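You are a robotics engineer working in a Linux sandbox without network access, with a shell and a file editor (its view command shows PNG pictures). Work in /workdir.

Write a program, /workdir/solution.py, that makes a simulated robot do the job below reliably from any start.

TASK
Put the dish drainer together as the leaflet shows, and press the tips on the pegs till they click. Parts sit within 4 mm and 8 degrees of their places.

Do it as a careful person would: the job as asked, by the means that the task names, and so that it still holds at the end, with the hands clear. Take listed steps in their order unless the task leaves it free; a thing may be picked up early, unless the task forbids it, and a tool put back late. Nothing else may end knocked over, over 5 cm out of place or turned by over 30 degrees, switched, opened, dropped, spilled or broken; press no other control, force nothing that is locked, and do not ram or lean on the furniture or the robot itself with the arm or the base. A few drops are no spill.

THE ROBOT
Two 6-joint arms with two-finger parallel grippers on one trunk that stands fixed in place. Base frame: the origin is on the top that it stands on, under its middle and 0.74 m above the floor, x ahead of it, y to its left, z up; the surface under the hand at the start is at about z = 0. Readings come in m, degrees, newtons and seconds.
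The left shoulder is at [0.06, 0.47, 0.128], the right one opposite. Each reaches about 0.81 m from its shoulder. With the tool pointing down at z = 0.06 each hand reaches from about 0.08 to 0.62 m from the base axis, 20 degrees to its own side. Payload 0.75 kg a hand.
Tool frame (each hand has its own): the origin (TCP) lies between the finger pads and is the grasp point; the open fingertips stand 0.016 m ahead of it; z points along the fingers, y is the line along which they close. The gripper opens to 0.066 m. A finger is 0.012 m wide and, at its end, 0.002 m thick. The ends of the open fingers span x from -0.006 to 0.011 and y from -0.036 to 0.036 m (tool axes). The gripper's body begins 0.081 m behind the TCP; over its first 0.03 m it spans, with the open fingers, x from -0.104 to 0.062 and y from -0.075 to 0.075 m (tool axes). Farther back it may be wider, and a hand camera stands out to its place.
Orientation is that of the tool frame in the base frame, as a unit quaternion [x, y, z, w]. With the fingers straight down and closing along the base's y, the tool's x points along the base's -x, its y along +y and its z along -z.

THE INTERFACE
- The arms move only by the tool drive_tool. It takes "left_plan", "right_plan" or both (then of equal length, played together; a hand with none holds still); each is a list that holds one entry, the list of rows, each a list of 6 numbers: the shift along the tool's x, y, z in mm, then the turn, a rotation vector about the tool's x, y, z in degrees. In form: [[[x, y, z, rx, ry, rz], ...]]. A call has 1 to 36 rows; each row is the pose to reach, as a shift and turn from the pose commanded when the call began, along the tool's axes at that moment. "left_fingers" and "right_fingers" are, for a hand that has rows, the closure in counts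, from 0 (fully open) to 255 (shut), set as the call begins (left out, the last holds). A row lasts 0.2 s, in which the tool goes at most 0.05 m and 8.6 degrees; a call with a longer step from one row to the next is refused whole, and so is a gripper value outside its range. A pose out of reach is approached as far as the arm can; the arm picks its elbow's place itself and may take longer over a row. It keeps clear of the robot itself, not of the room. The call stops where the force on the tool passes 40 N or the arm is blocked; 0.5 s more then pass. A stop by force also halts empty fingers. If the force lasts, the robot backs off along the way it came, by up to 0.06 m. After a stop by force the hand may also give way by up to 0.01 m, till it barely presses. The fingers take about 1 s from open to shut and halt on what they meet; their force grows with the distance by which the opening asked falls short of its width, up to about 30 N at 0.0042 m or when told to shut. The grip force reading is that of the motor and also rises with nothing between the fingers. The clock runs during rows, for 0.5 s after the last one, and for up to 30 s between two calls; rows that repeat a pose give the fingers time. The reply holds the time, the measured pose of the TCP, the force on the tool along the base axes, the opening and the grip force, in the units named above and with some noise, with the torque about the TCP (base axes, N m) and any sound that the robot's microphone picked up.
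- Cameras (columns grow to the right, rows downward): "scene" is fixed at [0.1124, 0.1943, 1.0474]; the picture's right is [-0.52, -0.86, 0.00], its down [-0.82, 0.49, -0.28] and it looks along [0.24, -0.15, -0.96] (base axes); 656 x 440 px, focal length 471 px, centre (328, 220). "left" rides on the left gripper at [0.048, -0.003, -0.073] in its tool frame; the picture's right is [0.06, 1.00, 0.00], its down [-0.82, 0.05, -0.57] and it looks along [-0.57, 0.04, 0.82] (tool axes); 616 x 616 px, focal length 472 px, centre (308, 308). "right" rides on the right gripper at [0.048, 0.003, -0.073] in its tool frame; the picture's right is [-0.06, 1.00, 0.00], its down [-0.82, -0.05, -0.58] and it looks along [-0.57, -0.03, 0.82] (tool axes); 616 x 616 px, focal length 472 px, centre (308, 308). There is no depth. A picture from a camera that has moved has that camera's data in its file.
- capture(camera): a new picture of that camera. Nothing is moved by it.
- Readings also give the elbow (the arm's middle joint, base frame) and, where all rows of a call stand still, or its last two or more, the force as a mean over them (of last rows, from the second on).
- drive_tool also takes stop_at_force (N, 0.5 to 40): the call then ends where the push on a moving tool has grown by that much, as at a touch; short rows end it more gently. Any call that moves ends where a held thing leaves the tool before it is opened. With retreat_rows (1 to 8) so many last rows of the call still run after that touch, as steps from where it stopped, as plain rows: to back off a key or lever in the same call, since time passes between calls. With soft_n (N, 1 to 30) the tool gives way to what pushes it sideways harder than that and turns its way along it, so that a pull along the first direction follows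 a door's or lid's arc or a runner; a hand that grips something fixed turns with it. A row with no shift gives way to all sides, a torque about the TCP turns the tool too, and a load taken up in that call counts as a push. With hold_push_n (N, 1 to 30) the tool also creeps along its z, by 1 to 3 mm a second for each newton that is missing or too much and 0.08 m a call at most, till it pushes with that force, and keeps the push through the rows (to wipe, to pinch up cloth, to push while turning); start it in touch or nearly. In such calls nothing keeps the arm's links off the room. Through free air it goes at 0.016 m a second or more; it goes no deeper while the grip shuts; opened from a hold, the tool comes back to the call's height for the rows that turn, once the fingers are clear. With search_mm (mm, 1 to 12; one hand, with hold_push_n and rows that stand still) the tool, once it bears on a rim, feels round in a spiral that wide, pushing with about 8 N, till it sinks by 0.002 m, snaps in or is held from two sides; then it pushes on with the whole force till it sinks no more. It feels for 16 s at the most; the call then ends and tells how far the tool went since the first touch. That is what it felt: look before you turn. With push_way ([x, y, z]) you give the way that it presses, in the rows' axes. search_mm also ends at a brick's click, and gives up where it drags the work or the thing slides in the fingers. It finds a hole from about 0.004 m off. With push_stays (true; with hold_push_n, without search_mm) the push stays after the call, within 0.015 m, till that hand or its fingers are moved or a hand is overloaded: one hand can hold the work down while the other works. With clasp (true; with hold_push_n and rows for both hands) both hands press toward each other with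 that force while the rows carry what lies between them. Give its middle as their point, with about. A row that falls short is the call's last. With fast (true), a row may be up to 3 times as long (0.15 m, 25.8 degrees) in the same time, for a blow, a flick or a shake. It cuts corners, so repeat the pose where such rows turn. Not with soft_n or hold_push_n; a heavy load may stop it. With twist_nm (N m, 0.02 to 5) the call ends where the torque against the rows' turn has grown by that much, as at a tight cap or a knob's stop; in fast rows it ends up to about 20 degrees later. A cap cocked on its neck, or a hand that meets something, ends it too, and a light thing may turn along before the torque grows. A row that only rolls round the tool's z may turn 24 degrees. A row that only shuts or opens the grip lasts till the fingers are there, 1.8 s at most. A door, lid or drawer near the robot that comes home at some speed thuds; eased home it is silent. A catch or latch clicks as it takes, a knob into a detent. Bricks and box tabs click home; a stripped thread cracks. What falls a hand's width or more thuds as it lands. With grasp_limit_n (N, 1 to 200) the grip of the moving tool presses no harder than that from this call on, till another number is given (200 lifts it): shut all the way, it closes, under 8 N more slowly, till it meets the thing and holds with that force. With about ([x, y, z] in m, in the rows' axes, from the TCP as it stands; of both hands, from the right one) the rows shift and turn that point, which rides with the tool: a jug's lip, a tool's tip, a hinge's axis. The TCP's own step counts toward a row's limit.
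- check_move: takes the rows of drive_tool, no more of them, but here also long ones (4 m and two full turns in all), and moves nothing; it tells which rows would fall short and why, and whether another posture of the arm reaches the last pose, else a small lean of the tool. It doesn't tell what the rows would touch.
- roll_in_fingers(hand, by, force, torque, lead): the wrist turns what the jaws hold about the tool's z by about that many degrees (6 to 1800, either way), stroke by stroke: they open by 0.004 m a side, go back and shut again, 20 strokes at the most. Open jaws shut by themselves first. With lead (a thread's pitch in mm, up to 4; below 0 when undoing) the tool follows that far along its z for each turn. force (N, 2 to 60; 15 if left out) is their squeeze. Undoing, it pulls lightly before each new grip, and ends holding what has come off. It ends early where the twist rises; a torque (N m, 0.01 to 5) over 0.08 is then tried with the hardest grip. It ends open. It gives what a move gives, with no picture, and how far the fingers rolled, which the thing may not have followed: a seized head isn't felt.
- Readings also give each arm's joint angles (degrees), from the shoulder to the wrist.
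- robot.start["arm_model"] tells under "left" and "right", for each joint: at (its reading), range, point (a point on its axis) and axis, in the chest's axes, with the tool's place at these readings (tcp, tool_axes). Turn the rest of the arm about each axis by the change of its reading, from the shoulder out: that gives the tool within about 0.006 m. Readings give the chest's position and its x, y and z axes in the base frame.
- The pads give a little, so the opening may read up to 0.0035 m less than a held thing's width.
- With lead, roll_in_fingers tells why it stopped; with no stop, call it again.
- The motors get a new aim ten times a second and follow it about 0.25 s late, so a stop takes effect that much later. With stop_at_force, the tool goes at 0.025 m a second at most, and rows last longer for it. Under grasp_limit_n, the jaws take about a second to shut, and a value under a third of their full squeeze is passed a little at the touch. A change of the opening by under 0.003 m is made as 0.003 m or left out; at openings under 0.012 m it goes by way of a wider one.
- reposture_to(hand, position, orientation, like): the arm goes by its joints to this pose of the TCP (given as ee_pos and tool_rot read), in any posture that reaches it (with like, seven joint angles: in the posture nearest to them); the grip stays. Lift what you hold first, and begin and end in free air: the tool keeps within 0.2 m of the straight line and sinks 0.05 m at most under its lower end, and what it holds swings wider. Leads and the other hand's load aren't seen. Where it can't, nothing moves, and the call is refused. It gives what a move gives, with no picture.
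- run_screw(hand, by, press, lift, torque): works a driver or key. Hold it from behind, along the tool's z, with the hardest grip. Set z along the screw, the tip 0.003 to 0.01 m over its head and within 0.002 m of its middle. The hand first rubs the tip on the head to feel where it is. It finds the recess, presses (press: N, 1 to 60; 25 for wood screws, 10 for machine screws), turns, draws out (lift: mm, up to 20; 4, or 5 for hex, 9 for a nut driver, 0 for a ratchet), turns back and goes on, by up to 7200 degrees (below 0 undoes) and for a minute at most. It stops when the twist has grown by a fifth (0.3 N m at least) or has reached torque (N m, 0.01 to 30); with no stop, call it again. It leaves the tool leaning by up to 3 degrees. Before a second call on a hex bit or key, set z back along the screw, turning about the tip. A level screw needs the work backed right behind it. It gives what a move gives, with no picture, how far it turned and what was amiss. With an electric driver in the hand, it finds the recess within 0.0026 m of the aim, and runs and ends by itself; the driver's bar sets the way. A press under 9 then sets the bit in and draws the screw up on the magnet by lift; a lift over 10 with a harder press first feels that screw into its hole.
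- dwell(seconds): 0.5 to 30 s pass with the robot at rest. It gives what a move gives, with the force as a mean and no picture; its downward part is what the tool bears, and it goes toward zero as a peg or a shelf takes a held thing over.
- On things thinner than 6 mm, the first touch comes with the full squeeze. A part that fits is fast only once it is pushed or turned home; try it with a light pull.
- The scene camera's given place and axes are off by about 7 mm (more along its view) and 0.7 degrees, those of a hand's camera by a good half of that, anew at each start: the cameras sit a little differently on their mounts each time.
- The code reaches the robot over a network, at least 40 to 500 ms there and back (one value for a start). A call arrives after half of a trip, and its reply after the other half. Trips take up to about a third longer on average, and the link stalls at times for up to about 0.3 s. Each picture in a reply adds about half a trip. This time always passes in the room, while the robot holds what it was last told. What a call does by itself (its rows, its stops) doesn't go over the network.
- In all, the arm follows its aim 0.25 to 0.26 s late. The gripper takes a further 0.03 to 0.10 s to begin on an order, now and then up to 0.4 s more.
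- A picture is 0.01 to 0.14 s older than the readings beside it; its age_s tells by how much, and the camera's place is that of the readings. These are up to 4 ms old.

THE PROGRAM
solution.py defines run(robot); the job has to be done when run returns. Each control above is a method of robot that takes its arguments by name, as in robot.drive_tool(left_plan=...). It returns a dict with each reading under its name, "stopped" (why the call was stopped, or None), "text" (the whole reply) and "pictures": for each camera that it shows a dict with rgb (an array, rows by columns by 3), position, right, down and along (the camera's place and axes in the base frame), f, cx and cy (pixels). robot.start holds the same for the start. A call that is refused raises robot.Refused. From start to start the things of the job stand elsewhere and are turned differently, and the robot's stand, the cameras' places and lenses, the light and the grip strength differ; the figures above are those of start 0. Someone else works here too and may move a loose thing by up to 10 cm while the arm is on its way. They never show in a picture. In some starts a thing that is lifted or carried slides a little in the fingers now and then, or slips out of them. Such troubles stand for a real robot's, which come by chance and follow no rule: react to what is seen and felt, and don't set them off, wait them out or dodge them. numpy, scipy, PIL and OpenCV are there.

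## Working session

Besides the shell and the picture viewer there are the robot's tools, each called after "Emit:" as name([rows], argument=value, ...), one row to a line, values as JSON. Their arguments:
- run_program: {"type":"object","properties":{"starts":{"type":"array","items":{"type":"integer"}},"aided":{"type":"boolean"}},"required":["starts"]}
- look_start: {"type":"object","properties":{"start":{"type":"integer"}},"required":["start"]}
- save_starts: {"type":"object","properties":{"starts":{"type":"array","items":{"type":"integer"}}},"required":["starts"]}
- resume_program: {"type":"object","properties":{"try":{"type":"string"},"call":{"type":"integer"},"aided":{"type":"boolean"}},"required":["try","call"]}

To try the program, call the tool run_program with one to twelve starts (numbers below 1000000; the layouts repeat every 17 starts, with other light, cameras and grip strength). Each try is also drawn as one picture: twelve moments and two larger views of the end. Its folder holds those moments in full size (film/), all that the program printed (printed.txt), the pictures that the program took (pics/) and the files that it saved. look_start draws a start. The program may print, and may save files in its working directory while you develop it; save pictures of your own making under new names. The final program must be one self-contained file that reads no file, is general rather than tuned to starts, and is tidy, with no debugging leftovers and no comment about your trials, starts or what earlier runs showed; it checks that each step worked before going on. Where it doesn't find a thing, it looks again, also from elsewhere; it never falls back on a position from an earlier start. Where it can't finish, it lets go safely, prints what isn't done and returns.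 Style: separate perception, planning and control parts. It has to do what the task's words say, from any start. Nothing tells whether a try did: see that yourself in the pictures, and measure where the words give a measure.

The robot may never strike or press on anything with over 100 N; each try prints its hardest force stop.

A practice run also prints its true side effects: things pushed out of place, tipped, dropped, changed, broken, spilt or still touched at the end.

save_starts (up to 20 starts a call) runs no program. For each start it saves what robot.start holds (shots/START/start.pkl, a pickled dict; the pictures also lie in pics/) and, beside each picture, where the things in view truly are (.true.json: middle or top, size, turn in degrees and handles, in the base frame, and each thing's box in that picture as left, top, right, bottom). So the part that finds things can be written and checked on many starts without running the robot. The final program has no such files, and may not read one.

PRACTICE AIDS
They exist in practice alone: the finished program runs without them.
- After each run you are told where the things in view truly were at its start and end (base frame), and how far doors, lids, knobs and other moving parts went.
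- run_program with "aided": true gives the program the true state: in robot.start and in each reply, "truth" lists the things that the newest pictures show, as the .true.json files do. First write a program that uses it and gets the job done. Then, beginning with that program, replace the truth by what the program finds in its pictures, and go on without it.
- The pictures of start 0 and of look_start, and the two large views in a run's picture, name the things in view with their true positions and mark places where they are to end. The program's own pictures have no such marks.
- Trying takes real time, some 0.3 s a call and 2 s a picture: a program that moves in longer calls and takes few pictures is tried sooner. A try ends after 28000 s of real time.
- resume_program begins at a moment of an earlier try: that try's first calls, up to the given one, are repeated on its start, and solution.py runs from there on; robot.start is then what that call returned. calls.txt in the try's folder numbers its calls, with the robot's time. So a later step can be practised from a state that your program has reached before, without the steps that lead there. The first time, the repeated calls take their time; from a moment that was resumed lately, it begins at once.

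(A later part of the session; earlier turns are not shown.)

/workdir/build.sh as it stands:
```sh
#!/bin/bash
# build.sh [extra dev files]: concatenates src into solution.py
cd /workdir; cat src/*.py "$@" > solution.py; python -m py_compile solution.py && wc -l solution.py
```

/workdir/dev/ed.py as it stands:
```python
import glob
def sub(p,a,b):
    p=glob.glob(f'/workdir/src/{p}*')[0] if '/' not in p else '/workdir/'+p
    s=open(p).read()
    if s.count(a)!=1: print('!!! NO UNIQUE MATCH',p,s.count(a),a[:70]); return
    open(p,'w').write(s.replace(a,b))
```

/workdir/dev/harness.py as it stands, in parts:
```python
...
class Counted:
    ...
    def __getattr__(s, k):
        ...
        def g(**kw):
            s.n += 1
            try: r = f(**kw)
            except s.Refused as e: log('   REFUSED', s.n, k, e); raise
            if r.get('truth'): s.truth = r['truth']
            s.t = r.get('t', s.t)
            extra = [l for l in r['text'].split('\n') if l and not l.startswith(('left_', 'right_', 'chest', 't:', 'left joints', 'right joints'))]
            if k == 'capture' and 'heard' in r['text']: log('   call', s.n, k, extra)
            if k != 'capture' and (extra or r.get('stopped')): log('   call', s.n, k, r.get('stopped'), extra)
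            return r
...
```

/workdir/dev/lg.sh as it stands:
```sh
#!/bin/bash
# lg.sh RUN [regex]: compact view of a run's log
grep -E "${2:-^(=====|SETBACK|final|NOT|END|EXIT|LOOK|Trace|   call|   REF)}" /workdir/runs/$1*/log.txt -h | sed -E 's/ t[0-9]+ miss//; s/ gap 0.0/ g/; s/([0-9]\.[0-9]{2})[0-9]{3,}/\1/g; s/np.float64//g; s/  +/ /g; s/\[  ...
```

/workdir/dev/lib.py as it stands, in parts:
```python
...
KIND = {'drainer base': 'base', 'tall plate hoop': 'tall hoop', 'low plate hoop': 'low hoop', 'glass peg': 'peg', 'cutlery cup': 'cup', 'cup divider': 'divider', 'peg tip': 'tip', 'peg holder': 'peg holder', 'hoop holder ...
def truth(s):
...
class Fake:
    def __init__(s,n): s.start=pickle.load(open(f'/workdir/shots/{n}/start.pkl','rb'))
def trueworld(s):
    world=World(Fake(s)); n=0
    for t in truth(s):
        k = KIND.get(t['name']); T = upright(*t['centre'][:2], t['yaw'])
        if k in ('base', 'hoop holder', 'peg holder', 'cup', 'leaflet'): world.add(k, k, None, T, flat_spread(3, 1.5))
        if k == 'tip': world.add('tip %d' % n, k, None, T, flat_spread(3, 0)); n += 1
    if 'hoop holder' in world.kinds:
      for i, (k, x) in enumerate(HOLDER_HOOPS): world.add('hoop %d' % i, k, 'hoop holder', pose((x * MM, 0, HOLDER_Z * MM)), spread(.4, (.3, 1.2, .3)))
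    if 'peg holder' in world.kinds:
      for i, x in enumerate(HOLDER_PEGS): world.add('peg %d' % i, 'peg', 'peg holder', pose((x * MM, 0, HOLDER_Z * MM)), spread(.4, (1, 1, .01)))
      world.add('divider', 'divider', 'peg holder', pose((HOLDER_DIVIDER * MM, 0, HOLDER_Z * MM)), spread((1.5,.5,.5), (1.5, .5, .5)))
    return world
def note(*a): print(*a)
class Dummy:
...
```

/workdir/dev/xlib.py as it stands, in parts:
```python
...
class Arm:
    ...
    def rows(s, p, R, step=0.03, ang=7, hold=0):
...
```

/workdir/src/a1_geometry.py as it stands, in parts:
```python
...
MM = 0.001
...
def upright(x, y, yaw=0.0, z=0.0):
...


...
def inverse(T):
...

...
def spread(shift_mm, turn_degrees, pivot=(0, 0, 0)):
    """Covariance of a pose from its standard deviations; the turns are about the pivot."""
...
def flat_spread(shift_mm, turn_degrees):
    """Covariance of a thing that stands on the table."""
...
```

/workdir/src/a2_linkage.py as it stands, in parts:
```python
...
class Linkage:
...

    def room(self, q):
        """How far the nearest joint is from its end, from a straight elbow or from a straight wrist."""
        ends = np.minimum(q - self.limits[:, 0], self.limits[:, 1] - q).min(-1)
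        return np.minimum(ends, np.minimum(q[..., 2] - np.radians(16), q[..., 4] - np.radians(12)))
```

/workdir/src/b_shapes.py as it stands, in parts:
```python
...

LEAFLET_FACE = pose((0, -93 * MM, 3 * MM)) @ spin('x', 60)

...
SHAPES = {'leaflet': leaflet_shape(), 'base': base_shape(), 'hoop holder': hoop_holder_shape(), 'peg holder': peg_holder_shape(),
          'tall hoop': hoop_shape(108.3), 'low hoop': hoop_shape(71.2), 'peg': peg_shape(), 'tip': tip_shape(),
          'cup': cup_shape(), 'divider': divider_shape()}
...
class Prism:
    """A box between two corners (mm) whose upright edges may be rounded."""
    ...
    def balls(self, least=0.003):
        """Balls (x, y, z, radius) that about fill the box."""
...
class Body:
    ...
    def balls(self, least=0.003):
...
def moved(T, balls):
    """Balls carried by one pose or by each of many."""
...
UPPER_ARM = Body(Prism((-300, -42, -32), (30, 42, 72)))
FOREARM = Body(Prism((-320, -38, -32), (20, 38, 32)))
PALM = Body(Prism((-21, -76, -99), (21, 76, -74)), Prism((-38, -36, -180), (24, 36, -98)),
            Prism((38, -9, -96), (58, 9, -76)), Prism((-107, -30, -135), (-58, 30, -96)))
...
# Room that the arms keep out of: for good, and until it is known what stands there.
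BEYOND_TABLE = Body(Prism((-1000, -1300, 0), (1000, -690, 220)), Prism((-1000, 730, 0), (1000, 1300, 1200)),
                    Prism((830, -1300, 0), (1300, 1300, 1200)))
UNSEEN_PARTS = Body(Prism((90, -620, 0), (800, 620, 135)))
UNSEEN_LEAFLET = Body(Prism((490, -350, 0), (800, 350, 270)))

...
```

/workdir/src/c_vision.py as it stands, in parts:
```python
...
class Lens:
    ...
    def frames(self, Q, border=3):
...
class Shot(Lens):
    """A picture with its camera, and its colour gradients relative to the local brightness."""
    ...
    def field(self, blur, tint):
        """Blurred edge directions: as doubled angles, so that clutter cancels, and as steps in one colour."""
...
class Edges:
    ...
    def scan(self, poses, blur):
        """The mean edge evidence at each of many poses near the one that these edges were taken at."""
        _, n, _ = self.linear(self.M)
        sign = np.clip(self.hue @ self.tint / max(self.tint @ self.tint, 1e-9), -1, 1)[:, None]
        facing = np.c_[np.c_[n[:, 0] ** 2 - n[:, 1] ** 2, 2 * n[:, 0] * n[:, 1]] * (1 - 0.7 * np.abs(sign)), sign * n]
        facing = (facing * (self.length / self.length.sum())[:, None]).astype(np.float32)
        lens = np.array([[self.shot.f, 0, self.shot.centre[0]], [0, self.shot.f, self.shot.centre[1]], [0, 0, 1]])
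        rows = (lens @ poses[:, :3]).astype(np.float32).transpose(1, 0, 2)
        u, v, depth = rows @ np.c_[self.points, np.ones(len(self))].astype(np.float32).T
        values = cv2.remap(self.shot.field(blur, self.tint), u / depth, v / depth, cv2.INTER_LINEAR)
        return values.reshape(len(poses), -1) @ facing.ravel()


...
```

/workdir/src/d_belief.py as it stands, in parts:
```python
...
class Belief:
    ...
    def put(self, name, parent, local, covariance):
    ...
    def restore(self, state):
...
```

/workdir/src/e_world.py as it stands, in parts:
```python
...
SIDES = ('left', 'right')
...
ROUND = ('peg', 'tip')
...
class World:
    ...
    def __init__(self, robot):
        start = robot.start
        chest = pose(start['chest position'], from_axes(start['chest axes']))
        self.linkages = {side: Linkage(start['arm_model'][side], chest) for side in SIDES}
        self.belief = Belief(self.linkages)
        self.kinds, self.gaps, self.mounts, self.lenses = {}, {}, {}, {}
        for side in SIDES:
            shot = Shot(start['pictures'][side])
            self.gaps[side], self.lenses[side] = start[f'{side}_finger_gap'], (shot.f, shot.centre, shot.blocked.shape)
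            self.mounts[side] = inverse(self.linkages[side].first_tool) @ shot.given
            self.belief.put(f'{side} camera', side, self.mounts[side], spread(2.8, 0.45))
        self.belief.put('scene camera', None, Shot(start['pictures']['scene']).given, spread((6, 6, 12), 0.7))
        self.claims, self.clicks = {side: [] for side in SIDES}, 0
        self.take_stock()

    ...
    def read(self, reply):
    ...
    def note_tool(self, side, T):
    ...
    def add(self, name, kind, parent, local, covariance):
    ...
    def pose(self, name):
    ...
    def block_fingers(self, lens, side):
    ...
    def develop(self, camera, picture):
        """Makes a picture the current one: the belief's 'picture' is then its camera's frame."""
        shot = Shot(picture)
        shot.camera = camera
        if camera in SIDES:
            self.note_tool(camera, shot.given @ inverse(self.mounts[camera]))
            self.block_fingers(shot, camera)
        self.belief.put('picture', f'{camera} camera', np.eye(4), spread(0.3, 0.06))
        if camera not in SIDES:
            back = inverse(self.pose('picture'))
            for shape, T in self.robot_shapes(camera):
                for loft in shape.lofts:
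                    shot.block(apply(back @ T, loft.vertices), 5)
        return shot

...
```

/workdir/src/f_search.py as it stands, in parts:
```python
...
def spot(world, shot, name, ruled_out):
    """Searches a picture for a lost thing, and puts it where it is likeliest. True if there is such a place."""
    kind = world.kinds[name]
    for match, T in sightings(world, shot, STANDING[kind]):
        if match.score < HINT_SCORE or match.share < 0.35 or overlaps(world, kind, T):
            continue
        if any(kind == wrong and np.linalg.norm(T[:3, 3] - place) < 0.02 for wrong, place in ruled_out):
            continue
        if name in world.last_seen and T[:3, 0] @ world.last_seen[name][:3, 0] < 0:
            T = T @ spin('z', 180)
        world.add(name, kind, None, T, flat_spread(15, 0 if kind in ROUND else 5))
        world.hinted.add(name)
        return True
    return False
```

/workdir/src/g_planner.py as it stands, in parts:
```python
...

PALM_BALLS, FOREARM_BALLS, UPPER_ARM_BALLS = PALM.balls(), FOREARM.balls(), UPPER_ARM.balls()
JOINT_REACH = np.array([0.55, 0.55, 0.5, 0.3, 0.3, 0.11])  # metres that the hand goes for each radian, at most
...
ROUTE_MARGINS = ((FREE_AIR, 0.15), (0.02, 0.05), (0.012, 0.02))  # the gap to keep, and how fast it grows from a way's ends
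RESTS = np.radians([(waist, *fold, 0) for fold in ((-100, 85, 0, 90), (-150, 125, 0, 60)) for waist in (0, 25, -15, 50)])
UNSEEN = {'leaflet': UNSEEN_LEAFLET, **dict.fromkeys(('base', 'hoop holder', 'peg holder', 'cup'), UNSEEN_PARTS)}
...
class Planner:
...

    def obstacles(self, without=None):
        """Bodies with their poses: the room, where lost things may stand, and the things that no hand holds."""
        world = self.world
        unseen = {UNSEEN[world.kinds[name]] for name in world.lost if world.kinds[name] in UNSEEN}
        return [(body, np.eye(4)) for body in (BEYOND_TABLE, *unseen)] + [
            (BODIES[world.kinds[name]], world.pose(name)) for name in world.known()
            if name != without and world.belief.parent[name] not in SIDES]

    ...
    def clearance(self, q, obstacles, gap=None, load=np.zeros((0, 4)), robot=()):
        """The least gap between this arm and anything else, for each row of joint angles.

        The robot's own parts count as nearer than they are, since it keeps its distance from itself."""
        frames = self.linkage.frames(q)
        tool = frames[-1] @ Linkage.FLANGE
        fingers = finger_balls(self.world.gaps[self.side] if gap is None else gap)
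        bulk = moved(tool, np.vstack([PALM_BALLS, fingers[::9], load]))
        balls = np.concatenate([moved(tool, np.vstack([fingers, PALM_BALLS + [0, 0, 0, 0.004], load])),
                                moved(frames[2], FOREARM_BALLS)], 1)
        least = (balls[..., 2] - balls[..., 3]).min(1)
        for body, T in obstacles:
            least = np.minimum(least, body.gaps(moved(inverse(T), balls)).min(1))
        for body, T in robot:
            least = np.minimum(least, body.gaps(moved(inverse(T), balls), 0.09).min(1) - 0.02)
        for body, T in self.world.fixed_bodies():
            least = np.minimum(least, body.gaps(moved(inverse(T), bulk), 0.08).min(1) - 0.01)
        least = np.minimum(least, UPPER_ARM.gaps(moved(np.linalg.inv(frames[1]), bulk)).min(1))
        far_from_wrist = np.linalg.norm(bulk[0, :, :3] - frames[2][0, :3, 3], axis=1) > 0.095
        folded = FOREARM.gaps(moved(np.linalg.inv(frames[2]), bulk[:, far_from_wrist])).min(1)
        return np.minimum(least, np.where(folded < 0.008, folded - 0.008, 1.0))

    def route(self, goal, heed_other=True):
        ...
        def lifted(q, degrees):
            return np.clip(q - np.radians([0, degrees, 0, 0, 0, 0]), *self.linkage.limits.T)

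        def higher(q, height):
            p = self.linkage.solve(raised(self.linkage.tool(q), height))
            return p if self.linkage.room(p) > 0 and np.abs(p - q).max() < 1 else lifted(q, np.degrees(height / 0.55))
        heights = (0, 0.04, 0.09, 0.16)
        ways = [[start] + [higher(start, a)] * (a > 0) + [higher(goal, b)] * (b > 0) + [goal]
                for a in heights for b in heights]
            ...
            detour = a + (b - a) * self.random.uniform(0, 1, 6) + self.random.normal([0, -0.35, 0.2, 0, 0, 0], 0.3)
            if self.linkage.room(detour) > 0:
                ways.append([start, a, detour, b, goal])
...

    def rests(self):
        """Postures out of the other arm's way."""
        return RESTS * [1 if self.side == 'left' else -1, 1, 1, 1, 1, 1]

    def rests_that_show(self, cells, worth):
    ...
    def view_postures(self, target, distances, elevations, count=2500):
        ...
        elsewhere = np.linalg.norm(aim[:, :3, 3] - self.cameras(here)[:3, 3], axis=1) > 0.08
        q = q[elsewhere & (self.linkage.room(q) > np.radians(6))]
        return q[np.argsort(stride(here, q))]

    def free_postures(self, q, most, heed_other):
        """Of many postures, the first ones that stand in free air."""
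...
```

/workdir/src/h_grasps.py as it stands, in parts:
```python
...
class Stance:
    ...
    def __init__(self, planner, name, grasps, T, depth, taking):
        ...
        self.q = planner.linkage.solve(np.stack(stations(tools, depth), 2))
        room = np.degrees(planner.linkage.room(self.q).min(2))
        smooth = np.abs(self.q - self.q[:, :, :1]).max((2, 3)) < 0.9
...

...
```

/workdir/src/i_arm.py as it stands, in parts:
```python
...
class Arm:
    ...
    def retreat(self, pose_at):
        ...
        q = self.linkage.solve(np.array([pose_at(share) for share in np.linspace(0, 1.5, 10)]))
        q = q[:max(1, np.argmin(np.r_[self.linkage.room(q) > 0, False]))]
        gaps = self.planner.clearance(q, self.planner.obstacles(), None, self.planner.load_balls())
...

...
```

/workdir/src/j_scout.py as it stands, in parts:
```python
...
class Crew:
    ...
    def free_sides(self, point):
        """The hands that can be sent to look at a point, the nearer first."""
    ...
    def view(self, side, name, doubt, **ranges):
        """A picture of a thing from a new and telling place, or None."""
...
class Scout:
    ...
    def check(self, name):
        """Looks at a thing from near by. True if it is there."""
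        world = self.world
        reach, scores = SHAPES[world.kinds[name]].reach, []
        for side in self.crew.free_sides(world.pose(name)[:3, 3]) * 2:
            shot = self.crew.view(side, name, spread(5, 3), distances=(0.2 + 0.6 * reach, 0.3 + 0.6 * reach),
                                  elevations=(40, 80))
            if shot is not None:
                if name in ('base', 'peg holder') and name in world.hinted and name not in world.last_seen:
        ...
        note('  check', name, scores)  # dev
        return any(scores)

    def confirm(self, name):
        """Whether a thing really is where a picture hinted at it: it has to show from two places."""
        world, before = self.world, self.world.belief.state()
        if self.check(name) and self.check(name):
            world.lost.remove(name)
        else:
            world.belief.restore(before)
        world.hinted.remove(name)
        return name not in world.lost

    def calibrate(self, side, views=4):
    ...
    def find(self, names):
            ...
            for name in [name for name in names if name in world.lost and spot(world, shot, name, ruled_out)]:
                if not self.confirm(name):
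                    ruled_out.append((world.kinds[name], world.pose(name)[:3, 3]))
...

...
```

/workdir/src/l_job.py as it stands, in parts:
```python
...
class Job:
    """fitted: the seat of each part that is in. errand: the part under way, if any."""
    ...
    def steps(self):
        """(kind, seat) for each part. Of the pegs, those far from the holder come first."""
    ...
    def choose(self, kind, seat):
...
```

```bash
cd /workdir/dev; cat > /tmp/e.py <<'E'
from ed import sub
sub('b_',"pose((0, -93 * MM, 3 * MM))","pose((0, -95 * MM, 7 * MM))")
sub('b_',"""BEYOND_TABLE = Body(Prism((-1000, -1300, 0), (1000, -690, 220)), Prism((-1000, 730, 0), (1000, 1300, 1200)),
                    Prism((830, -1300, 0), (1300, 1300, 1200)))""","""BEYOND_TABLE = Body(Prism((-1000, -1300, 0), (1000, -690, 220)), Prism((-1000, 600, 0), (1000, 1300, 1200)),
                    Prism((715, -1300, 0), (1300, 1300, 1200)))""")
sub('b_',"Prism((490, -350, 0), (800, 350, 270))","Prism((470, -300, 0), (800, 370, 270))")
sub('a2',"""    def room(self, q):
        \"\"\"How far the nearest joint is from its end, from a straight elbow or from a straight wrist.\"\"\"
        ends = np.minimum(q - self.limits[:, 0], self.limits[:, 1] - q).min(-1)
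        return np.minimum(ends, np.minimum(q[..., 2] - np.radians(16), q[..., 4] - np.radians(12)))
""","""    def room(self, q):
        \"\"\"How many degrees the nearest joint is from its end, from a straight elbow or from a straight wrist.\"\"\"
        ends = np.minimum(q - self.limits[:, 0], self.limits[:, 1] - q).min(-1)
        return np.minimum(np.degrees(ends) - 2, np.minimum(np.degrees(q[..., 2]) - 16, np.degrees(q[..., 4]) - 12))
""")
sub('g_','''    def obstacles(self, without=None):''','''    def room(self, q):
        return self.linkage.room(q - self.world.belief.offsets[self.side])

    def obstacles(self, without=None):''')
sub('g_',"if self.linkage.room(p) > 0 and","if self.room(p) > 0 and")
sub('g_',"if self.linkage.room(detour) > 0:","if self.room(detour) > 2:")
sub('g_',"(self.linkage.room(q) > np.radians(6))","(self.room(q) > 5)")
sub('g_',"return np.clip(q - np.radians([0, degrees, 0, 0, 0, 0]), *self.linkage.limits.T)","return q - np.radians([0, degrees, 0, 0, 0, 0])")
sub('g_',"PALM_BALLS, FOREARM_BALLS, UPPER_ARM_BALLS = PALM.balls(), FOREARM.balls(), UPPER_ARM.balls()","PALM_BALLS, FOREARM_BALLS, ELBOW_BALLS = PALM.balls(), FOREARM.balls(), Prism((-90, -42, -32), (30, 42, 72)).balls()")
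sub('g_',"moved(frames[2], FOREARM_BALLS)], 1)","moved(frames[2], FOREARM_BALLS), moved(frames[1], ELBOW_BALLS)], 1)")
sub('g_',"RESTS = np.radians([(waist, *fold, 0) for fold in ((-100, 85, 0, 90), (-150, 125, 0, 60)) for waist in (0, 25, -15, 50)])","RESTS = np.radians([(waist, *fold, 0) for fold in ((-100, 85, 0, 90), (-150, 125, 0, 60)) for waist in (0, -15, 25, 50)])")
sub('g_',"""        return RESTS * [1 if self.side == 'left' else -1, 1, 1, 1, 1, 1]
""","""        return self.free_postures(RESTS * [1 if self.side == 'left' else -1, 1, 1, 1, 1, 1], len(RESTS), False)
""")
sub('h_',"room = np.degrees(planner.linkage.room(self.q).min(2))","room = planner.room(self.q).min(2)")
sub('i_',"self.linkage.room(q) > 0","self.planner.room(q) > 0")
sub('c_',"""        u, v, depth = rows @ np.c_[self.points, np.ones(len(self))].astype(np.float32).T
        values = cv2.remap(self.shot.field(blur, self.tint), u / depth, v / depth, cv2.INTER_LINEAR)
        return values.reshape(len(poses), -1) @ facing.ravel()
""","""        points, merits = np.c_[self.points, np.ones(len(self))].astype(np.float32).T, []
        for k in range(0, len(poses), 10000):
            u, v, depth = rows[:, k:k + 10000] @ points
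            values = cv2.remap(self.shot.field(blur, self.tint), u / depth, v / depth, cv2.INTER_LINEAR)
            merits.append(values.reshape(len(values), -1) @ facing.ravel())
        return np.concatenate(merits)
""")
sub('f_',"flat_spread(15, 0 if kind in ROUND else 5))","flat_spread(15, 0 if kind in ROUND else 5) + spread(2, 0.5) * (kind == 'leaflet'))")
sub('e_',"""        self.belief.put('scene camera', None, Shot(start['pictures']['scene']).given, spread((6, 6, 12), 0.7))
""","""        self.mounts['scene'] = Shot(start['pictures']['scene']).given
        self.belief.put('scene camera', None, self.mounts['scene'], spread((6, 6, 12), 0.7))
""")
sub('e_',"""        if camera in SIDES:
            self.note_tool(camera, shot.given @ inverse(self.mounts[camera]))
            self.block_fingers(shot, camera)
        self.belief.put('picture', f'{camera} camera', np.eye(4), spread(0.3, 0.06))
        if camera not in SIDES:
""","""        swung = np.eye(4) if camera in SIDES else inverse(self.mounts[camera]) @ shot.given
        self.belief.put('picture', f'{camera} camera', swung, spread(0.3, 0.06))
        if camera in SIDES:
            self.note_tool(camera, shot.given @ inverse(self.mounts[camera]))
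            self.block_fingers(shot, camera)
        else:
""")
sub('j_','''        """Looks at a thing from near by. True if it is there."""
        world = self.world
        reach, scores = SHAPES[world.kinds[name]].reach, []
        for side in self.crew.free_sides(world.pose(name)[:3, 3]) * 2:
            shot = self.crew.view(side, name, spread(5, 3), distances=(0.2 + 0.6 * reach, 0.3 + 0.6 * reach),
                                  elevations=(40, 80))
''','''        """Looks at a thing from near by. True if it is there; None if it can't be got into view."""
        world, scores = self.world, []
        near, sides = 0.2 + 0.6 * SHAPES[world.kinds[name]].reach, self.crew.free_sides(world.pose(name)[:3, 3])
        for side, farther, lowest in [(side, *way) for way in ((0.1, 40), (0.25, 20)) for side in sides]:
            shot = self.crew.view(side, name, spread(5, 3), distances=(near, near + farther), elevations=(lowest, 80))
''')
sub('j_',"        return any(scores)\n","        return any(scores) or (False if 0.0 in scores else None)\n")
sub('j_','''        if self.check(name) and self.check(name):
            world.lost.remove(name)
        else:
            world.belief.restore(before)
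        world.hinted.remove(name)
        return name not in world.lost
''','''        found = self.check(name) and self.check(name)
        if found:
            world.lost.remove(name)
        else:
            world.belief.restore(before)
        world.hinted.remove(name)
        return found
''')
sub('j_',"if not self.confirm(name):","if self.confirm(name) is False:")
sub('dev/harness.py',"'left joints', 'right joints'))","'left joints', 'right joints', 'head pan'))")
sub('dev/lib.py',open('lib.py').read().split('def trueworld(s):')[1].split('def note')[0],'''
    job=Job(Dummy(Fake(s).start)); world=job.world; n=0
    things=truth(s)
    if s==12: things=things+[dict(name='hoop holder',centre=[.286,.331],yaw=-77),dict(name='peg holder',centre=[.434,-.251],yaw=-92)]
    for t in things:
        k = KIND.get(t['name']); T = upright(*t['centre'][:2], t['yaw'])
        if k in ('base', 'hoop holder', 'peg holder', 'cup', 'leaflet'): world.add(k, k, None, T, flat_spread(1, .5))
        if k == 'tip': n += 1; world.add('tip %d' % n, k, None, T, flat_spread(1, 0))
    world.lost.clear(); world.kinds.update({'hoop 1':'low hoop','hoop 3':'low hoop'})
    for side in SIDES: world.belief.angles[side]=np.radians([0,-100,85,0,90,0])
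    return job
''')
E
PYTHONPATH=. python /tmp/e.py; cat > p5.py <<'E'
from lib import *
import sys,time
for s in map(int,sys.argv[1:]):
    job=trueworld(s); w=job.world; out=[]; t=time.time()
    for kind,seat in job.steps():
        try: p=job.choose(kind,seat); out.append('%s%.1f'%(p.side[0],p.cost)); name=p.name
        except Failed: out.append('NONE'); name=[n for n in w.kinds if w.kinds[n]==kind and n not in job.fitted][0]
        w.add(name,kind,seat.parent,seat.local,spread(.4,.4)); job.fitted[name]=seat
    print(s,' '.join(out),'rests',[len(a.planner.rests()) for a in job.crew.arms.values()],'%.0fs'%(time.time()-t),flush=True)
E
(python p5.py 0 1 2 3 4 5 6 7 8 > /tmp/a.txt &  python p5.py 9 10 11 12 13 14 15 16 > /tmp/b.txt; wait); cat /tmp/a.txt /tmp/b.txt
```

```text
0 l0.1 l0.1 l0.2 l0.0 r0.0 r0.1 r0.3 r0.1 r0.1 r3.3 r2.9 r2.9 rests [3, 8] 4s
1 l0.1 l0.0 l0.2 l0.0 r0.1 r1.8 r0.6 r0.6 r0.1 r3.9 r4.0 r2.8 rests [3, 8] 3s
2 l0.0 l0.0 l0.2 l0.0 r1.5 r4.2 r0.6 r0.3 r0.1 l3.9 r3.4 r2.9 rests [3, 8] 3s
3 l0.0 l0.0 l0.2 l0.0 r0.1 r0.1 r0.0 r0.0 r0.1 r2.8 r2.5 r2.5 rests [3, 8] 3s
4 l0.7 l0.6 l0.2 l0.1 r1.8 r0.7 r0.6 r0.1 r0.0 r3.9 r3.1 r2.9 rests [3, 8] 3s
5 l0.3 l0.2 l0.3 l0.1 r0.1 r0.1 r0.0 r0.0 r0.0 r2.5 r2.5 r3.4 rests [3, 8] 3s
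6 l0.2 l0.2 l0.2 l0.0 r0.1 r1.5 r0.7 r0.6 r0.1 l4.0 r3.9 r3.0 rests [3, 8] 3s
7 l0.0 l0.0 l0.2 l0.0 r0.1 r0.2 r0.1 r0.0 r0.0 r3.3 r2.9 r2.5 rests [3, 8] 4s
8 l0.0 l0.0 l0.2 l0.0 r0.0 r0.1 r0.3 r0.1 r0.0 r3.4 r2.9 r2.5 rests [3, 8] 3s
9 l0.0 l0.0 l0.2 l0.0 r0.4 r1.3 r0.1 r0.1 r0.0 r3.1 r2.9 r2.5 rests [3, 8] 5s
10 l1.2 l0.7 l0.4 l0.2 r0.7 r0.4 r0.3 r0.0 r0.0 l2.5 r2.6 r2.5 rests [3, 8] 3s
11 l0.0 l0.0 l0.2 l0.0 r0.3 r4.9 r0.3 r0.0 r0.0 l3.0 r2.6 r3.0 rests [3, 8] 4s
12 l0.7 l0.4 l0.2 l0.2 r5.1 r2.4 r2.6 r1.1 r0.6 r5.7 r4.5 r4.0 rests [3, 8] 2s
13 l0.0 l0.0 l0.2 l0.0 r0.0 r0.1 r0.1 r0.0 r0.0 r2.9 r2.6 r2.5 rests [3, 8] 5s
14 l0.0 l0.0 l0.2 l0.0 r1.6 r2.7 r0.4 r0.3 r0.1 r3.9 r3.4 r3.2 rests [3, 8] 3s
15 l1.0 l0.6 l0.6 l0.2 NONE r2.8 r3.6 r1.1 r0.6 l2.9 r4.6 r4.0 rests [3, 8] 2s
16 l0.0 l0.0 l0.2 l0.0 r0.0 r0.0 r0.0 r0.0 r0.0 r2.5 l2.5 r2.5 rests [3, 8] 4s
```

```bash
cd /workdir; ./build.sh dev/harness.py
```

```text
2329 solution.py
```

Emit:
run_program(starts=[3,5,12,11,4,7])

```text
start 3: the program ran to its end; ended at 729 s after 408 calls; force stops 0; side effects: dr tip2 is still touched; picture: runs/019_start3/film.png
truly, at the start (base frame, m): drainer base middle [0.302, -0.012, 0.017], turned -90.0 degrees; tall plate hoop middle [0.342, 0.349, 0.072], turned -109.0 degrees; tall plate hoop middle [0.316, 0.274, 0.072], turned -109.0 degrees; low plate hoop middle [0.355, 0.387, 0.054], turned -109.0 degrees; low plate hoop middle [0.329, 0.312, 0.054], turned -109.0 degrees; glass peg middle [0.504, -0.176, 0.077], turned -88.0 degrees; glass peg middle [0.506, -0.221, 0.077], turned -88.0 degrees; glass peg middle [0.508, -0.266, 0.077], turned -88.0 degrees; cutlery cup middle [0.214, -0.391, 0.045], turned 32.0 degrees; cup divider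 middle [0.51, -0.315, 0.074], turned -88.0 degrees; peg tip middle [0.417, -0.386, 0.011], turned 167.0 degrees; peg tip middle [0.379, -0.5, 0.011], turned -91.0 degrees; peg tip middle [0.37, -0.232, 0.011], turned -178.0 degrees; peg holder middle [0.507, -0.251, 0.021], turned -88.0 degrees; drainer leaflet middle [0.597, 0.099, 0.133], turned -99.0 degrees; hoop holder middle [0.335, 0.331, 0.021], turned -109.0 degrees
truly, at the end (base frame, m): drainer base middle [0.302, -0.012, 0.017], turned -90.0 degrees; tall plate hoop middle [0.302, 0.112, 0.068], turned -90.0 degrees; tall plate hoop middle [0.301, 0.079, 0.068], turned -90.0 degrees; low plate hoop middle [0.301, 0.046, 0.05], turned -89.0 degrees; low plate hoop middle [0.302, 0.014, 0.05], turned -90.0 degrees; glass peg middle [0.246, -0.123, 0.073], turned -30.0 degrees; glass peg middle [0.282, -0.469, 0.241], turned -125.0 degrees; glass peg middle [0.252, -0.042, 0.073], turned -60.0 degrees; cutlery cup middle [0.34, -0.117, 0.059], turned 90.0 degrees; cup divider middle [0.34, -0.117, 0.074], turned -90.0 degrees; peg tip middle [0.379, -0.5, 0.011], turned -91.0 degrees; peg tip middle [0.24, -0.47, 0.285], turned 109.0 degrees; hoop holder middle [0.332, 0.332, 0.021], turned -109.0 degrees; carbon cartridge middle [0.4, -0.795, 0.056], turned -90.0 degrees; peg holder middle [0.506, -0.252, 0.021], turned -88.0 degrees
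Setback: the peg 2 isn't where it was.

start 5: the program ran to its end; ended at 760 s after 417 calls; force stops 0; side effects: none; picture: runs/019_start5/film.png
truly, at the start (base frame, m): drainer base middle [0.226, -0.033, 0.017], turned -178.0 degrees; tall plate hoop middle [0.285, 0.231, 0.072], turned -66.0 degrees; tall plate hoop middle [0.318, 0.158, 0.072], turned -66.0 degrees; low plate hoop middle [0.269, 0.268, 0.054], turned -66.0 degrees; low plate hoop middle [0.302, 0.195, 0.054], turned -66.0 degrees; glass peg middle [0.435, -0.265, 0.077], turned -103.0 degrees; glass peg middle [0.426, -0.309, 0.077], turned -103.0 degrees; glass peg middle [0.416, -0.353, 0.077], turned -103.0 degrees; cutlery cup middle [0.322, -0.558, 0.045], turned -9.0 degrees; cup divider middle [0.405, -0.401, 0.074], turned -103.0 degrees; peg tip middle [0.316, -0.289, 0.011], turned -2.0 degrees; peg tip middle [0.632, -0.236, 0.011], turned 9.0 degrees; peg tip middle [0.227, -0.219, 0.011], turned -77.0 degrees; peg holder middle [0.419, -0.339, 0.021], turned -103.0 degrees; hoop holder middle [0.293, 0.213, 0.021], turned -66.0 degrees; drainer leaflet middle [0.598, 0.05, 0.133], turned -110.0 degrees
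truly, at the end (base frame, m): drainer base middle [0.226, -0.033, 0.017], turned -178.0 degrees; tall plate hoop middle [0.353, -0.029, 0.068], turned -178.0 degrees; tall plate hoop middle [0.318, -0.03, 0.068], turned -178.0 degrees; low plate hoop middle [0.285, -0.031, 0.05], turned -178.0 degrees; low plate hoop middle [0.252, -0.032, 0.05], turned -178.0 degrees; glass peg middle [0.194, 0.016, 0.073], turned -73.0 degrees; glass peg middle [0.114, 0.019, 0.073], turned -72.0 degrees; glass peg middle [0.197, -0.085, 0.073], turned -58.0 degrees; cutlery cup middle [0.121, -0.074, 0.059], turned -178.0 degrees; cup divider middle [0.121, -0.074, 0.074], turned 2.0 degrees; peg tip middle [0.114, 0.019, 0.133], turned 44.0 degrees; peg tip middle [0.197, -0.084, 0.133], turned 131.0 degrees; peg tip middle [0.194, 0.016, 0.133], turned -120.0 degrees; peg holder middle [0.416, -0.34, 0.021], turned -103.0 degrees; hoop holder middle [0.293, 0.214, 0.021], turned -66.0 degrees

start 12: the program ran to its end; ended at 350 s after 171 calls; force stops 0; side effects: dr hoop0 is still touched; dr hoop1 is still touched; picture: runs/019_start12/film.png
truly, at the start (base frame, m): drainer base middle [0.369, 0.048, 0.017], turned 85.0 degrees; tall plate hoop middle [0.282, 0.35, 0.072], turned -77.0 degrees; tall plate hoop middle [0.3, 0.273, 0.072], turned -77.0 degrees; low plate hoop middle [0.291, 0.312, 0.054], turned -77.0 degrees; glass peg middle [0.437, -0.176, 0.077], turned -92.0 degrees; glass peg middle [0.435, -0.221, 0.077], turned -92.0 degrees; glass peg middle [0.433, -0.266, 0.077], turned -92.0 degrees; cutlery cup middle [0.444, -0.44, 0.045], turned -7.0 degrees; cup divider middle [0.431, -0.315, 0.074], turned -92.0 degrees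; peg tip middle [0.656, -0.241, 0.011], turned 179.0 degrees; peg tip middle [0.296, -0.42, 0.011], turned 91.0 degrees; peg tip middle [0.243, -0.38, 0.011], turned -120.0 degrees; sediment cartridge middle [0.38, -0.815, 0.056], turned -90.0 degrees; carbon cartridge middle [0.4, -0.745, 0.056], turned -90.0 degrees; mineral cartridge middle [0.36, -0.885, 0.056], turned -90.0 degrees; drainer leaflet middle [0.648, 0.043, 0.133], turned -87.0 degrees
truly, at the end (base frame, m): drainer base middle [0.369, 0.048, 0.017], turned 85.0 degrees; tall plate hoop middle [0.359, -0.06, 0.117], turned -96.0 degrees; tall plate hoop middle [0.362, -0.039, 0.098], turned 80.0 degrees; low plate hoop middle [0.273, 0.389, 0.054], turned -77.0 degrees; low plate hoop middle [0.291, 0.311, 0.054], turned -77.0 degrees; glass peg middle [0.437, -0.176, 0.077], turned -92.0 degrees; glass peg middle [0.435, -0.221, 0.077], turned -92.0 degrees; glass peg middle [0.433, -0.266, 0.077], turned -92.0 degrees; cutlery cup middle [0.444, -0.44, 0.045], turned -7.0 degrees; cup divider middle [0.431, -0.315, 0.074], turned -92.0 degrees; peg tip middle [0.656, -0.241, 0.011], turned 179.0 degrees; peg tip middle [0.296, -0.42, 0.011], turned 91.0 degrees; peg tip middle [0.243, -0.38, 0.011], turned -120.0 degrees; drainer leaflet middle [0.648, 0.043, 0.133], turned -87.0 degrees; peg holder middle [0.434, -0.251, 0.021], turned -92.0 degrees; hoop holder middle [0.286, 0.331, 0.021], turned -77.0 degrees
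Setback: the hoop 1 can't be seated as it lies in the fingers.
Setback: the hoop 1 can't be seated as it lies in the fingers.
Setback: the hoop 1 can't be seated as it lies in the fingers.
Setback: the hoop 1 can't be seated as it lies in the fingers.
Setback: the hoop 1 can't be seated as it lies in the fingers.
Setback: the hoop 1 can't be seated as it lies in the fingers.
Setback: the hoop 1 can't be seated as it lies in the fingers.
Not finished: a tall hoop couldn't be fitted

start 11: the program ran to its end; ended at 463 s after 236 calls; force stops 0; side effects: none; picture: runs/019_start11/film.png
truly, at the start (base frame, m): drainer base middle [0.253, 0.029, 0.017], turned -13.0 degrees; tall plate hoop middle [0.461, 0.297, 0.072], turned -100.0 degrees; tall plate hoop middle [0.447, 0.218, 0.072], turned -100.0 degrees; low plate hoop middle [0.468, 0.336, 0.054], turned -100.0 degrees; low plate hoop middle [0.454, 0.258, 0.054], turned -100.0 degrees; glass peg middle [0.449, -0.185, 0.077], turned -83.0 degrees; glass peg middle [0.455, -0.229, 0.077], turned -83.0 degrees; glass peg middle [0.46, -0.274, 0.077], turned -83.0 degrees; cutlery cup middle [0.196, -0.167, 0.045], turned 129.0 degrees; cup divider middle [0.466, -0.323, 0.074], turned -83.0 degrees; peg tip middle [0.356, -0.366, 0.011], turned 65.0 degrees; peg tip middle [0.486, 0.061, 0.011], turned -48.0 degrees; peg tip middle [0.47, -0.042, 0.011], turned -168.0 degrees; peg holder middle [0.459, -0.259, 0.021], turned -83.0 degrees; hoop holder middle [0.458, 0.277, 0.021], turned -100.0 degrees; drainer leaflet middle [0.664, 0.105, 0.133], turned -89.0 degrees
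truly, at the end (base frame, m): drainer base middle [0.253, 0.029, 0.017], turned -13.0 degrees; tall plate hoop middle [0.132, 0.058, 0.068], turned 167.0 degrees; tall plate hoop middle [0.162, 0.051, 0.068], turned 167.0 degrees; low plate hoop middle [0.196, 0.043, 0.05], turned 167.0 degrees; low plate hoop middle [0.228, 0.035, 0.05], turned 167.0 degrees; glass peg middle [0.449, -0.185, 0.077], turned -83.0 degrees; glass peg middle [0.455, -0.229, 0.077], turned -83.0 degrees; glass peg middle [0.46, -0.274, 0.077], turned -83.0 degrees; cutlery cup middle [0.364, 0.043, 0.059], turned 167.0 degrees; cup divider middle [0.466, -0.323, 0.074], turned -83.0 degrees; peg tip middle [0.356, -0.366, 0.011], turned 65.0 degrees; peg tip middle [0.486, 0.061, 0.011], turned -48.0 degrees; peg tip middle [0.47, -0.042, 0.011], turned -168.0 degrees; drainer leaflet middle [0.664, 0.105, 0.133], turned -89.0 degrees; peg holder middle [0.459, -0.259, 0.021], turned -83.0 degrees; hoop holder middle [0.456, 0.278, 0.021], turned -100.0 degrees
Setback: the divider isn't where it was.

start 4: the program ran to its end; ended at 689 s after 406 calls; force stops 0; side effects: none; picture: runs/019_start4/film.png
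truly, at the start (base frame, m): drainer base middle [0.263, -0.002, 0.017], turned 91.0 degrees; tall plate hoop middle [0.269, 0.294, 0.072], turned -108.0 degrees; tall plate hoop middle [0.245, 0.218, 0.072], turned -108.0 degrees; low plate hoop middle [0.281, 0.332, 0.054], turned -108.0 degrees; low plate hoop middle [0.257, 0.256, 0.054], turned -108.0 degrees; glass peg middle [0.374, -0.239, 0.077], turned -99.0 degrees; glass peg middle [0.367, -0.283, 0.077], turned -99.0 degrees; glass peg middle [0.359, -0.327, 0.077], turned -99.0 degrees; cutlery cup middle [0.477, -0.245, 0.045], turned 38.0 degrees; cup divider middle [0.352, -0.376, 0.074], turned -99.0 degrees; peg tip middle [0.198, -0.354, 0.011], turned -60.0 degrees; peg tip middle [0.447, -0.108, 0.011], turned -84.0 degrees; peg tip middle [0.401, -0.137, 0.011], turned 165.0 degrees; peg holder middle [0.362, -0.313, 0.021], turned -99.0 degrees; drainer leaflet middle [0.595, 0.096, 0.133], turned -84.0 degrees; hoop holder middle [0.263, 0.275, 0.021], turned -108.0 degrees
truly, at the end (base frame, m): drainer base middle [0.263, -0.002, 0.017], turned 91.0 degrees; tall plate hoop middle [0.266, -0.129, 0.068], turned 91.0 degrees; tall plate hoop middle [0.264, -0.094, 0.068], turned -89.0 degrees; low plate hoop middle [0.264, -0.061, 0.05], turned -89.0 degrees; low plate hoop middle [0.263, -0.028, 0.05], turned -89.0 degrees; glass peg middle [0.212, 0.027, 0.073], turned -58.0 degrees; glass peg middle [0.312, 0.03, 0.073], turned -74.0 degrees; glass peg middle [0.315, 0.109, 0.073], turned -58.0 degrees; cutlery cup middle [0.222, 0.102, 0.059], turned 93.0 degrees; cup divider middle [0.222, 0.103, 0.074], turned -86.0 degrees; peg tip middle [0.212, 0.027, 0.133], turned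 -119.0 degrees; peg tip middle [0.315, 0.109, 0.133], turned -83.0 degrees; peg tip middle [0.312, 0.029, 0.133], turned 180.0 degrees; peg holder middle [0.36, -0.314, 0.021], turned -99.0 degrees; hoop holder middle [0.26, 0.276, 0.021], turned -108.0 degrees; carbon cartridge middle [0.35, -0.795, 0.056], turned -90.0 degrees

start 7: the program ran to its end; ended at 685 s after 417 calls; force stops 0; side effects: none; picture: runs/019_start7/film.png
truly, at the start (base frame, m): drainer base middle [0.319, 0.035, 0.017], turned -91.0 degrees; tall plate hoop middle [0.274, 0.372, 0.072], turned -81.0 degrees; tall plate hoop middle [0.287, 0.293, 0.072], turned -81.0 degrees; low plate hoop middle [0.267, 0.412, 0.054], turned -81.0 degrees; low plate hoop middle [0.281, 0.333, 0.054], turned -81.0 degrees; glass peg middle [0.429, -0.197, 0.077], turned -65.0 degrees; glass peg middle [0.448, -0.238, 0.077], turned -65.0 degrees; glass peg middle [0.468, -0.278, 0.077], turned -65.0 degrees; cutlery cup middle [0.173, -0.339, 0.045], turned 85.0 degrees; cup divider middle [0.489, -0.323, 0.074], turned -65.0 degrees; peg tip middle [0.501, -0.114, 0.011], turned -166.0 degrees; peg tip middle [0.175, -0.171, 0.011], turned -88.0 degrees; peg tip middle [0.311, -0.241, 0.011], turned 133.0 degrees; peg holder middle [0.461, -0.265, 0.021], turned -65.0 degrees; hoop holder middle [0.277, 0.352, 0.021], turned -81.0 degrees; drainer leaflet middle [0.637, 0.094, 0.133], turned -90.0 degrees
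truly, at the end (base frame, m): drainer base middle [0.319, 0.035, 0.017], turned -91.0 degrees; tall plate hoop middle [0.32, 0.16, 0.068], turned -90.0 degrees; tall plate hoop middle [0.32, 0.127, 0.068], turned -91.0 degrees; low plate hoop middle [0.319, 0.094, 0.05], turned -91.0 degrees; low plate hoop middle [0.319, 0.062, 0.05], turned -91.0 degrees; glass peg middle [0.268, 0.006, 0.073], turned -31.0 degrees; glass peg middle [0.262, -0.074, 0.073], turned -45.0 degrees; glass peg middle [0.368, 0.005, 0.073], turned -77.0 degrees; cutlery cup middle [0.355, -0.07, 0.059], turned 88.0 degrees; cup divider middle [0.355, -0.069, 0.074], turned 87.0 degrees; peg tip middle [0.368, 0.005, 0.133], turned -153.0 degrees; peg tip middle [0.262, -0.074, 0.133], turned -107.0 degrees; peg tip middle [0.268, 0.006, 0.133], turned 42.0 degrees; hoop holder middle [0.276, 0.353, 0.021], turned -80.0 degrees; peg holder middle [0.458, -0.267, 0.021], turned -64.0 degrees; sediment cartridge middle [0.38, -0.815, 0.056], turned -90.0 degrees
```

```bash
cd /workdir; for s in 3 5 12 11 4 7; do echo "--- $s"; dev/lg.sh 019_start$s "^(=====|SETBACK|NOT|END|EXIT|Trace|   call|   REF)|wiggle" 90 | awk '/wiggle/{w++; next} /=====/{printf "%s[%s %s %s]", (w?" w" w " ":""), $2,$3,$4; w=0; next} /snap|click/{printf "+"; next} {print "\n" $0}' | uniq; done; echo; grep -n "=====" runs/019_start3/log.txt | tail -3
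```

```text
--- 3
[hoop 3 left][hoop 1 left][hoop 4 left][hoop 2 left][cup right lean][divider right lean][peg 2 right][peg 3 right][peg 1 right][tip 2 right]+[tip 2 right]
SETBACK 385 the peg 2 isn't where it was

EXIT

END real 672 sim 729 calls 408 pics 131
--- 5
[hoop 3 left][hoop 1 left][hoop 4 left][hoop 2 left][cup right lean][divider right lean][peg 1 right][peg 2 right][peg 3 right][tip 1 right]+[tip 2 right]+[tip 3 right]+
END real 707 sim 760 calls 417 pics 122
--- 12
[hoop 3 left][hoop 1 left] w4 [hoop 1 right]
SETBACK 164 the hoop 1 can't be seated as it lies in the fingers

SETBACK 166 the hoop 1 can't be seated as it lies in the fingers

SETBACK 167 the hoop 1 can't be seated as it lies in the fingers

SETBACK 168 the hoop 1 can't be seated as it lies in the fingers

SETBACK 169 the hoop 1 can't be seated as it lies in the fingers

SETBACK 170 the hoop 1 can't be seated as it lies in the fingers

SETBACK 171 the hoop 1 can't be seated as it lies in the fingers

NOT FINISHED a tall hoop couldn't be fitted

END real 282 sim 350 calls 171 pics 54
--- 11
[hoop 3 left][hoop 1 left][hoop 4 left][hoop 2 left][cup right lean] w1 [divider right lean]
SETBACK 207 the divider isn't where it was

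EXIT

END real 383 sim 463 calls 236 pics 76
--- 4
[hoop 3 left][hoop 1 left][hoop 4 left][hoop 2 left][cup right lean] w1 [divider right lean][peg 3 right][peg 2 right][peg 1 right][tip 1 right]+[tip 3 right]+[tip 2 right]+
END real 667 sim 688 calls 406 pics 122
--- 7
[hoop 3 left][hoop 1 left][hoop 4 left] w6 [hoop 2 left][cup right lean][divider right lean][peg 3 right] w1 [peg 1 right][peg 2 right][tip 3 right]+[tip 1 right]+[tip 2 right]+
END real 666 sim 685 calls 417 pics 124

324:===== peg 1 right lean 10 cost 0.1
351:===== tip 2 right lean 0 cost 2.7
418:===== tip 2 right lean 10 cost 1.3
```

```bash
cd /workdir; awk '/===== tip/{c++} c>=2' runs/019_start3/log.txt | sed -E 's/ t[0-9]+ miss//; s/ gap 0.0/ g/; s/([0-9]\.[0-9]{2})[0-9]{3,}/\1/g; s/np.float64//g; s/  +/ /g; s/\[ /[/g; s/ \]/]/g' | cut -c1-170 | head -60
```

```text
===== tip 2 right lean 10 cost 1.3
 pic 117 right base score 0.57 seen 2473 share 0.25 strain 0.4 [0.03 -0.4 0.15] [0.03 -0.04 -0.12]
 pic 117 right peg score 0.84 seen 246 share 0.40 strain 2.0 [0.21 -0.06 0.06] [0.05 -0.07 0.03]
 pic 117 right tip score 0.55 seen 397 share 1.00 strain 0.9 [-0.18 -0.35 0.78] [-0.26 -0.28 -0.]
 at c375 [1.19 0.23 0.31] [0. -0.2 -0.2] F [-0.1, -0.6, 2.2] g376
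 closed c376 [0.28 -0.07 -0.97] [-0.2 0.1 -0.2] F [-3.0, -3.9, 1.0] g187
 pic 118 right tip score 0.67 seen 258 share 0.55 strain 0.9 [0.1 0.23 -1.14] [0.33 1.03 0.]
 pic 119 right base score 0.53 seen 2340 share 0.22 strain 0.6 [0.02 0.17 -0.28] [0.04 -0.03 -0.04]
 pic 119 right peg score 0.13 seen 665 share 0.94 strain 5.0 [0.45 0.49 -0.03] [-0.88 -0.31 0.01]
 pic 119 right peg score 0.20 seen 645 share 0.97 strain 9.0 [2.78 2.32 0.01] [-0.79 -4.92 -0.01]
 pic 119 right tip score 0.60 seen 258 share 0.55 strain 0.0 [0.04 0.06 0.02] [0.1 0.08 0.]
 pic 120 left base score 0.58 seen 2773 share 0.38 strain 2.4 [0.48 0.54 0.] [0.07 0.01 0.15]
 pic 120 left peg score 0.17 seen 330 share 0.90 strain 0.9 [0.08 -0.15 0.01] [0.44 0.3 0.]
 pic 120 left peg score 0.19 seen 333 share 0.89 strain 1.1 [-0.65 1.23 -0.09] [1.22 0.62 0.02]
 pic 120 left tip score 0.62 seen 101 share 0.55 strain 0.4 [0. -0.08 0.12] [0.11 -0.05 0.01]
 pic 121 right base score 0.52 seen 2271 share 0.21 strain 0.4 [-0.02 0.14 -0.14] [0.03 -0.02 -0.02]
 pic 121 right peg score 0.13 seen 645 share 0.90 strain 3.1 [0.47 0.29 0.05] [-0.68 0.08 0.01]
 pic 121 right peg score 0.23 seen 657 share 0.96 strain 7.8 [1.58 3.26 0.22] [0.03 -4.03 -0.01]
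 pic 121 right tip score 0.60 seen 258 share 0.55 strain 0.2 [0.01 0.08 -0.02] [-0.03 0. 0.]
 pic 122 left base score 0.53 seen 2333 share 0.27 strain 0.3 [-0.04 -0.09 0.06] [-0.01 0.03 0.01]
 pic 122 left peg score 0.16 seen 407 share 0.88 strain 3.5 [0.08 0.5 -0.15] [-0.81 0.04 0.]
 pic 122 left peg score 0.23 seen 407 share 0.88 strain 1.5 [0.07 1.73 -0.59] [-0.39 0.84 0.]
 pic 122 left tip score 0.51 seen 148 share 0.77 strain 1.1 [0.09 -0.2 -0.05] [0.06 0.02 0.02]
 rel sd [1.55 1.55 0.47] {'base': [0.52, 0.57, 0.52, 0.52], 'peg 2': [0.0, 0.0, 0.0, 0.0], 'tip 2': [0.60, 0.62, 0.60, 0.51]}
SETBACK 385 the peg 2 isn't where it was
 pic 123 left base score 0.62 seen 5760 share 0.65 strain 0.4 [0.76 -0.9 0.26] [0.05 -0.06 -0.03]
 check base [0.61]
 pic 124 left base score 0.66 seen 3884 share 0.40 strain 0.9 [-0.15 0.1 0.2] [-0.05 -0. 0.06]
 pic 124 left peg score 0.17 seen 397 share 0.94 strain 2.6 [0.8 1.1 -0.52] [-3.3 0.72 -0.01]
 pic 124 left peg score 0.18 seen 393 share 0.93 strain 2.8 [1.84 0.32 -0.43] [-5. -1.09 -0.]
 pic 125 right base score 0.51 seen 3171 share 0.36 strain 1.7 [-0.12 1.17 0.36] [0.04 0.01 -0.02]
 pic 125 right peg score 0.10 seen 383 share 0.94 strain 2.0 [-0.58 0.15 -0.37] [-1.77 -2.92 0.]
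 pic 125 right peg score 0.25 seen 409 share 0.92 strain 15.9 [2.41 -2.51 0.66] [-12.96 -1.32 -0.]
 check peg 2 [0.0, 0.0]
LOOKING for ['peg 2'] [array([0.35, -0.05, 0.02])]
LOOKING for ['peg 2'] [array([0.35, -0.05, 0.02])]
LOOKING for ['peg 2'] [array([0.35, -0.05, 0.02])]
LOOKING for ['peg 2'] [array([0.35, -0.05, 0.02])]
LOOKING for ['peg 2'] [array([0.35, -0.05, 0.02])]
LOOKING for ['peg 2'] [array([0.35, -0.05, 0.02])]
EXIT
END real 672 sim 729 calls 408 pics 131
```

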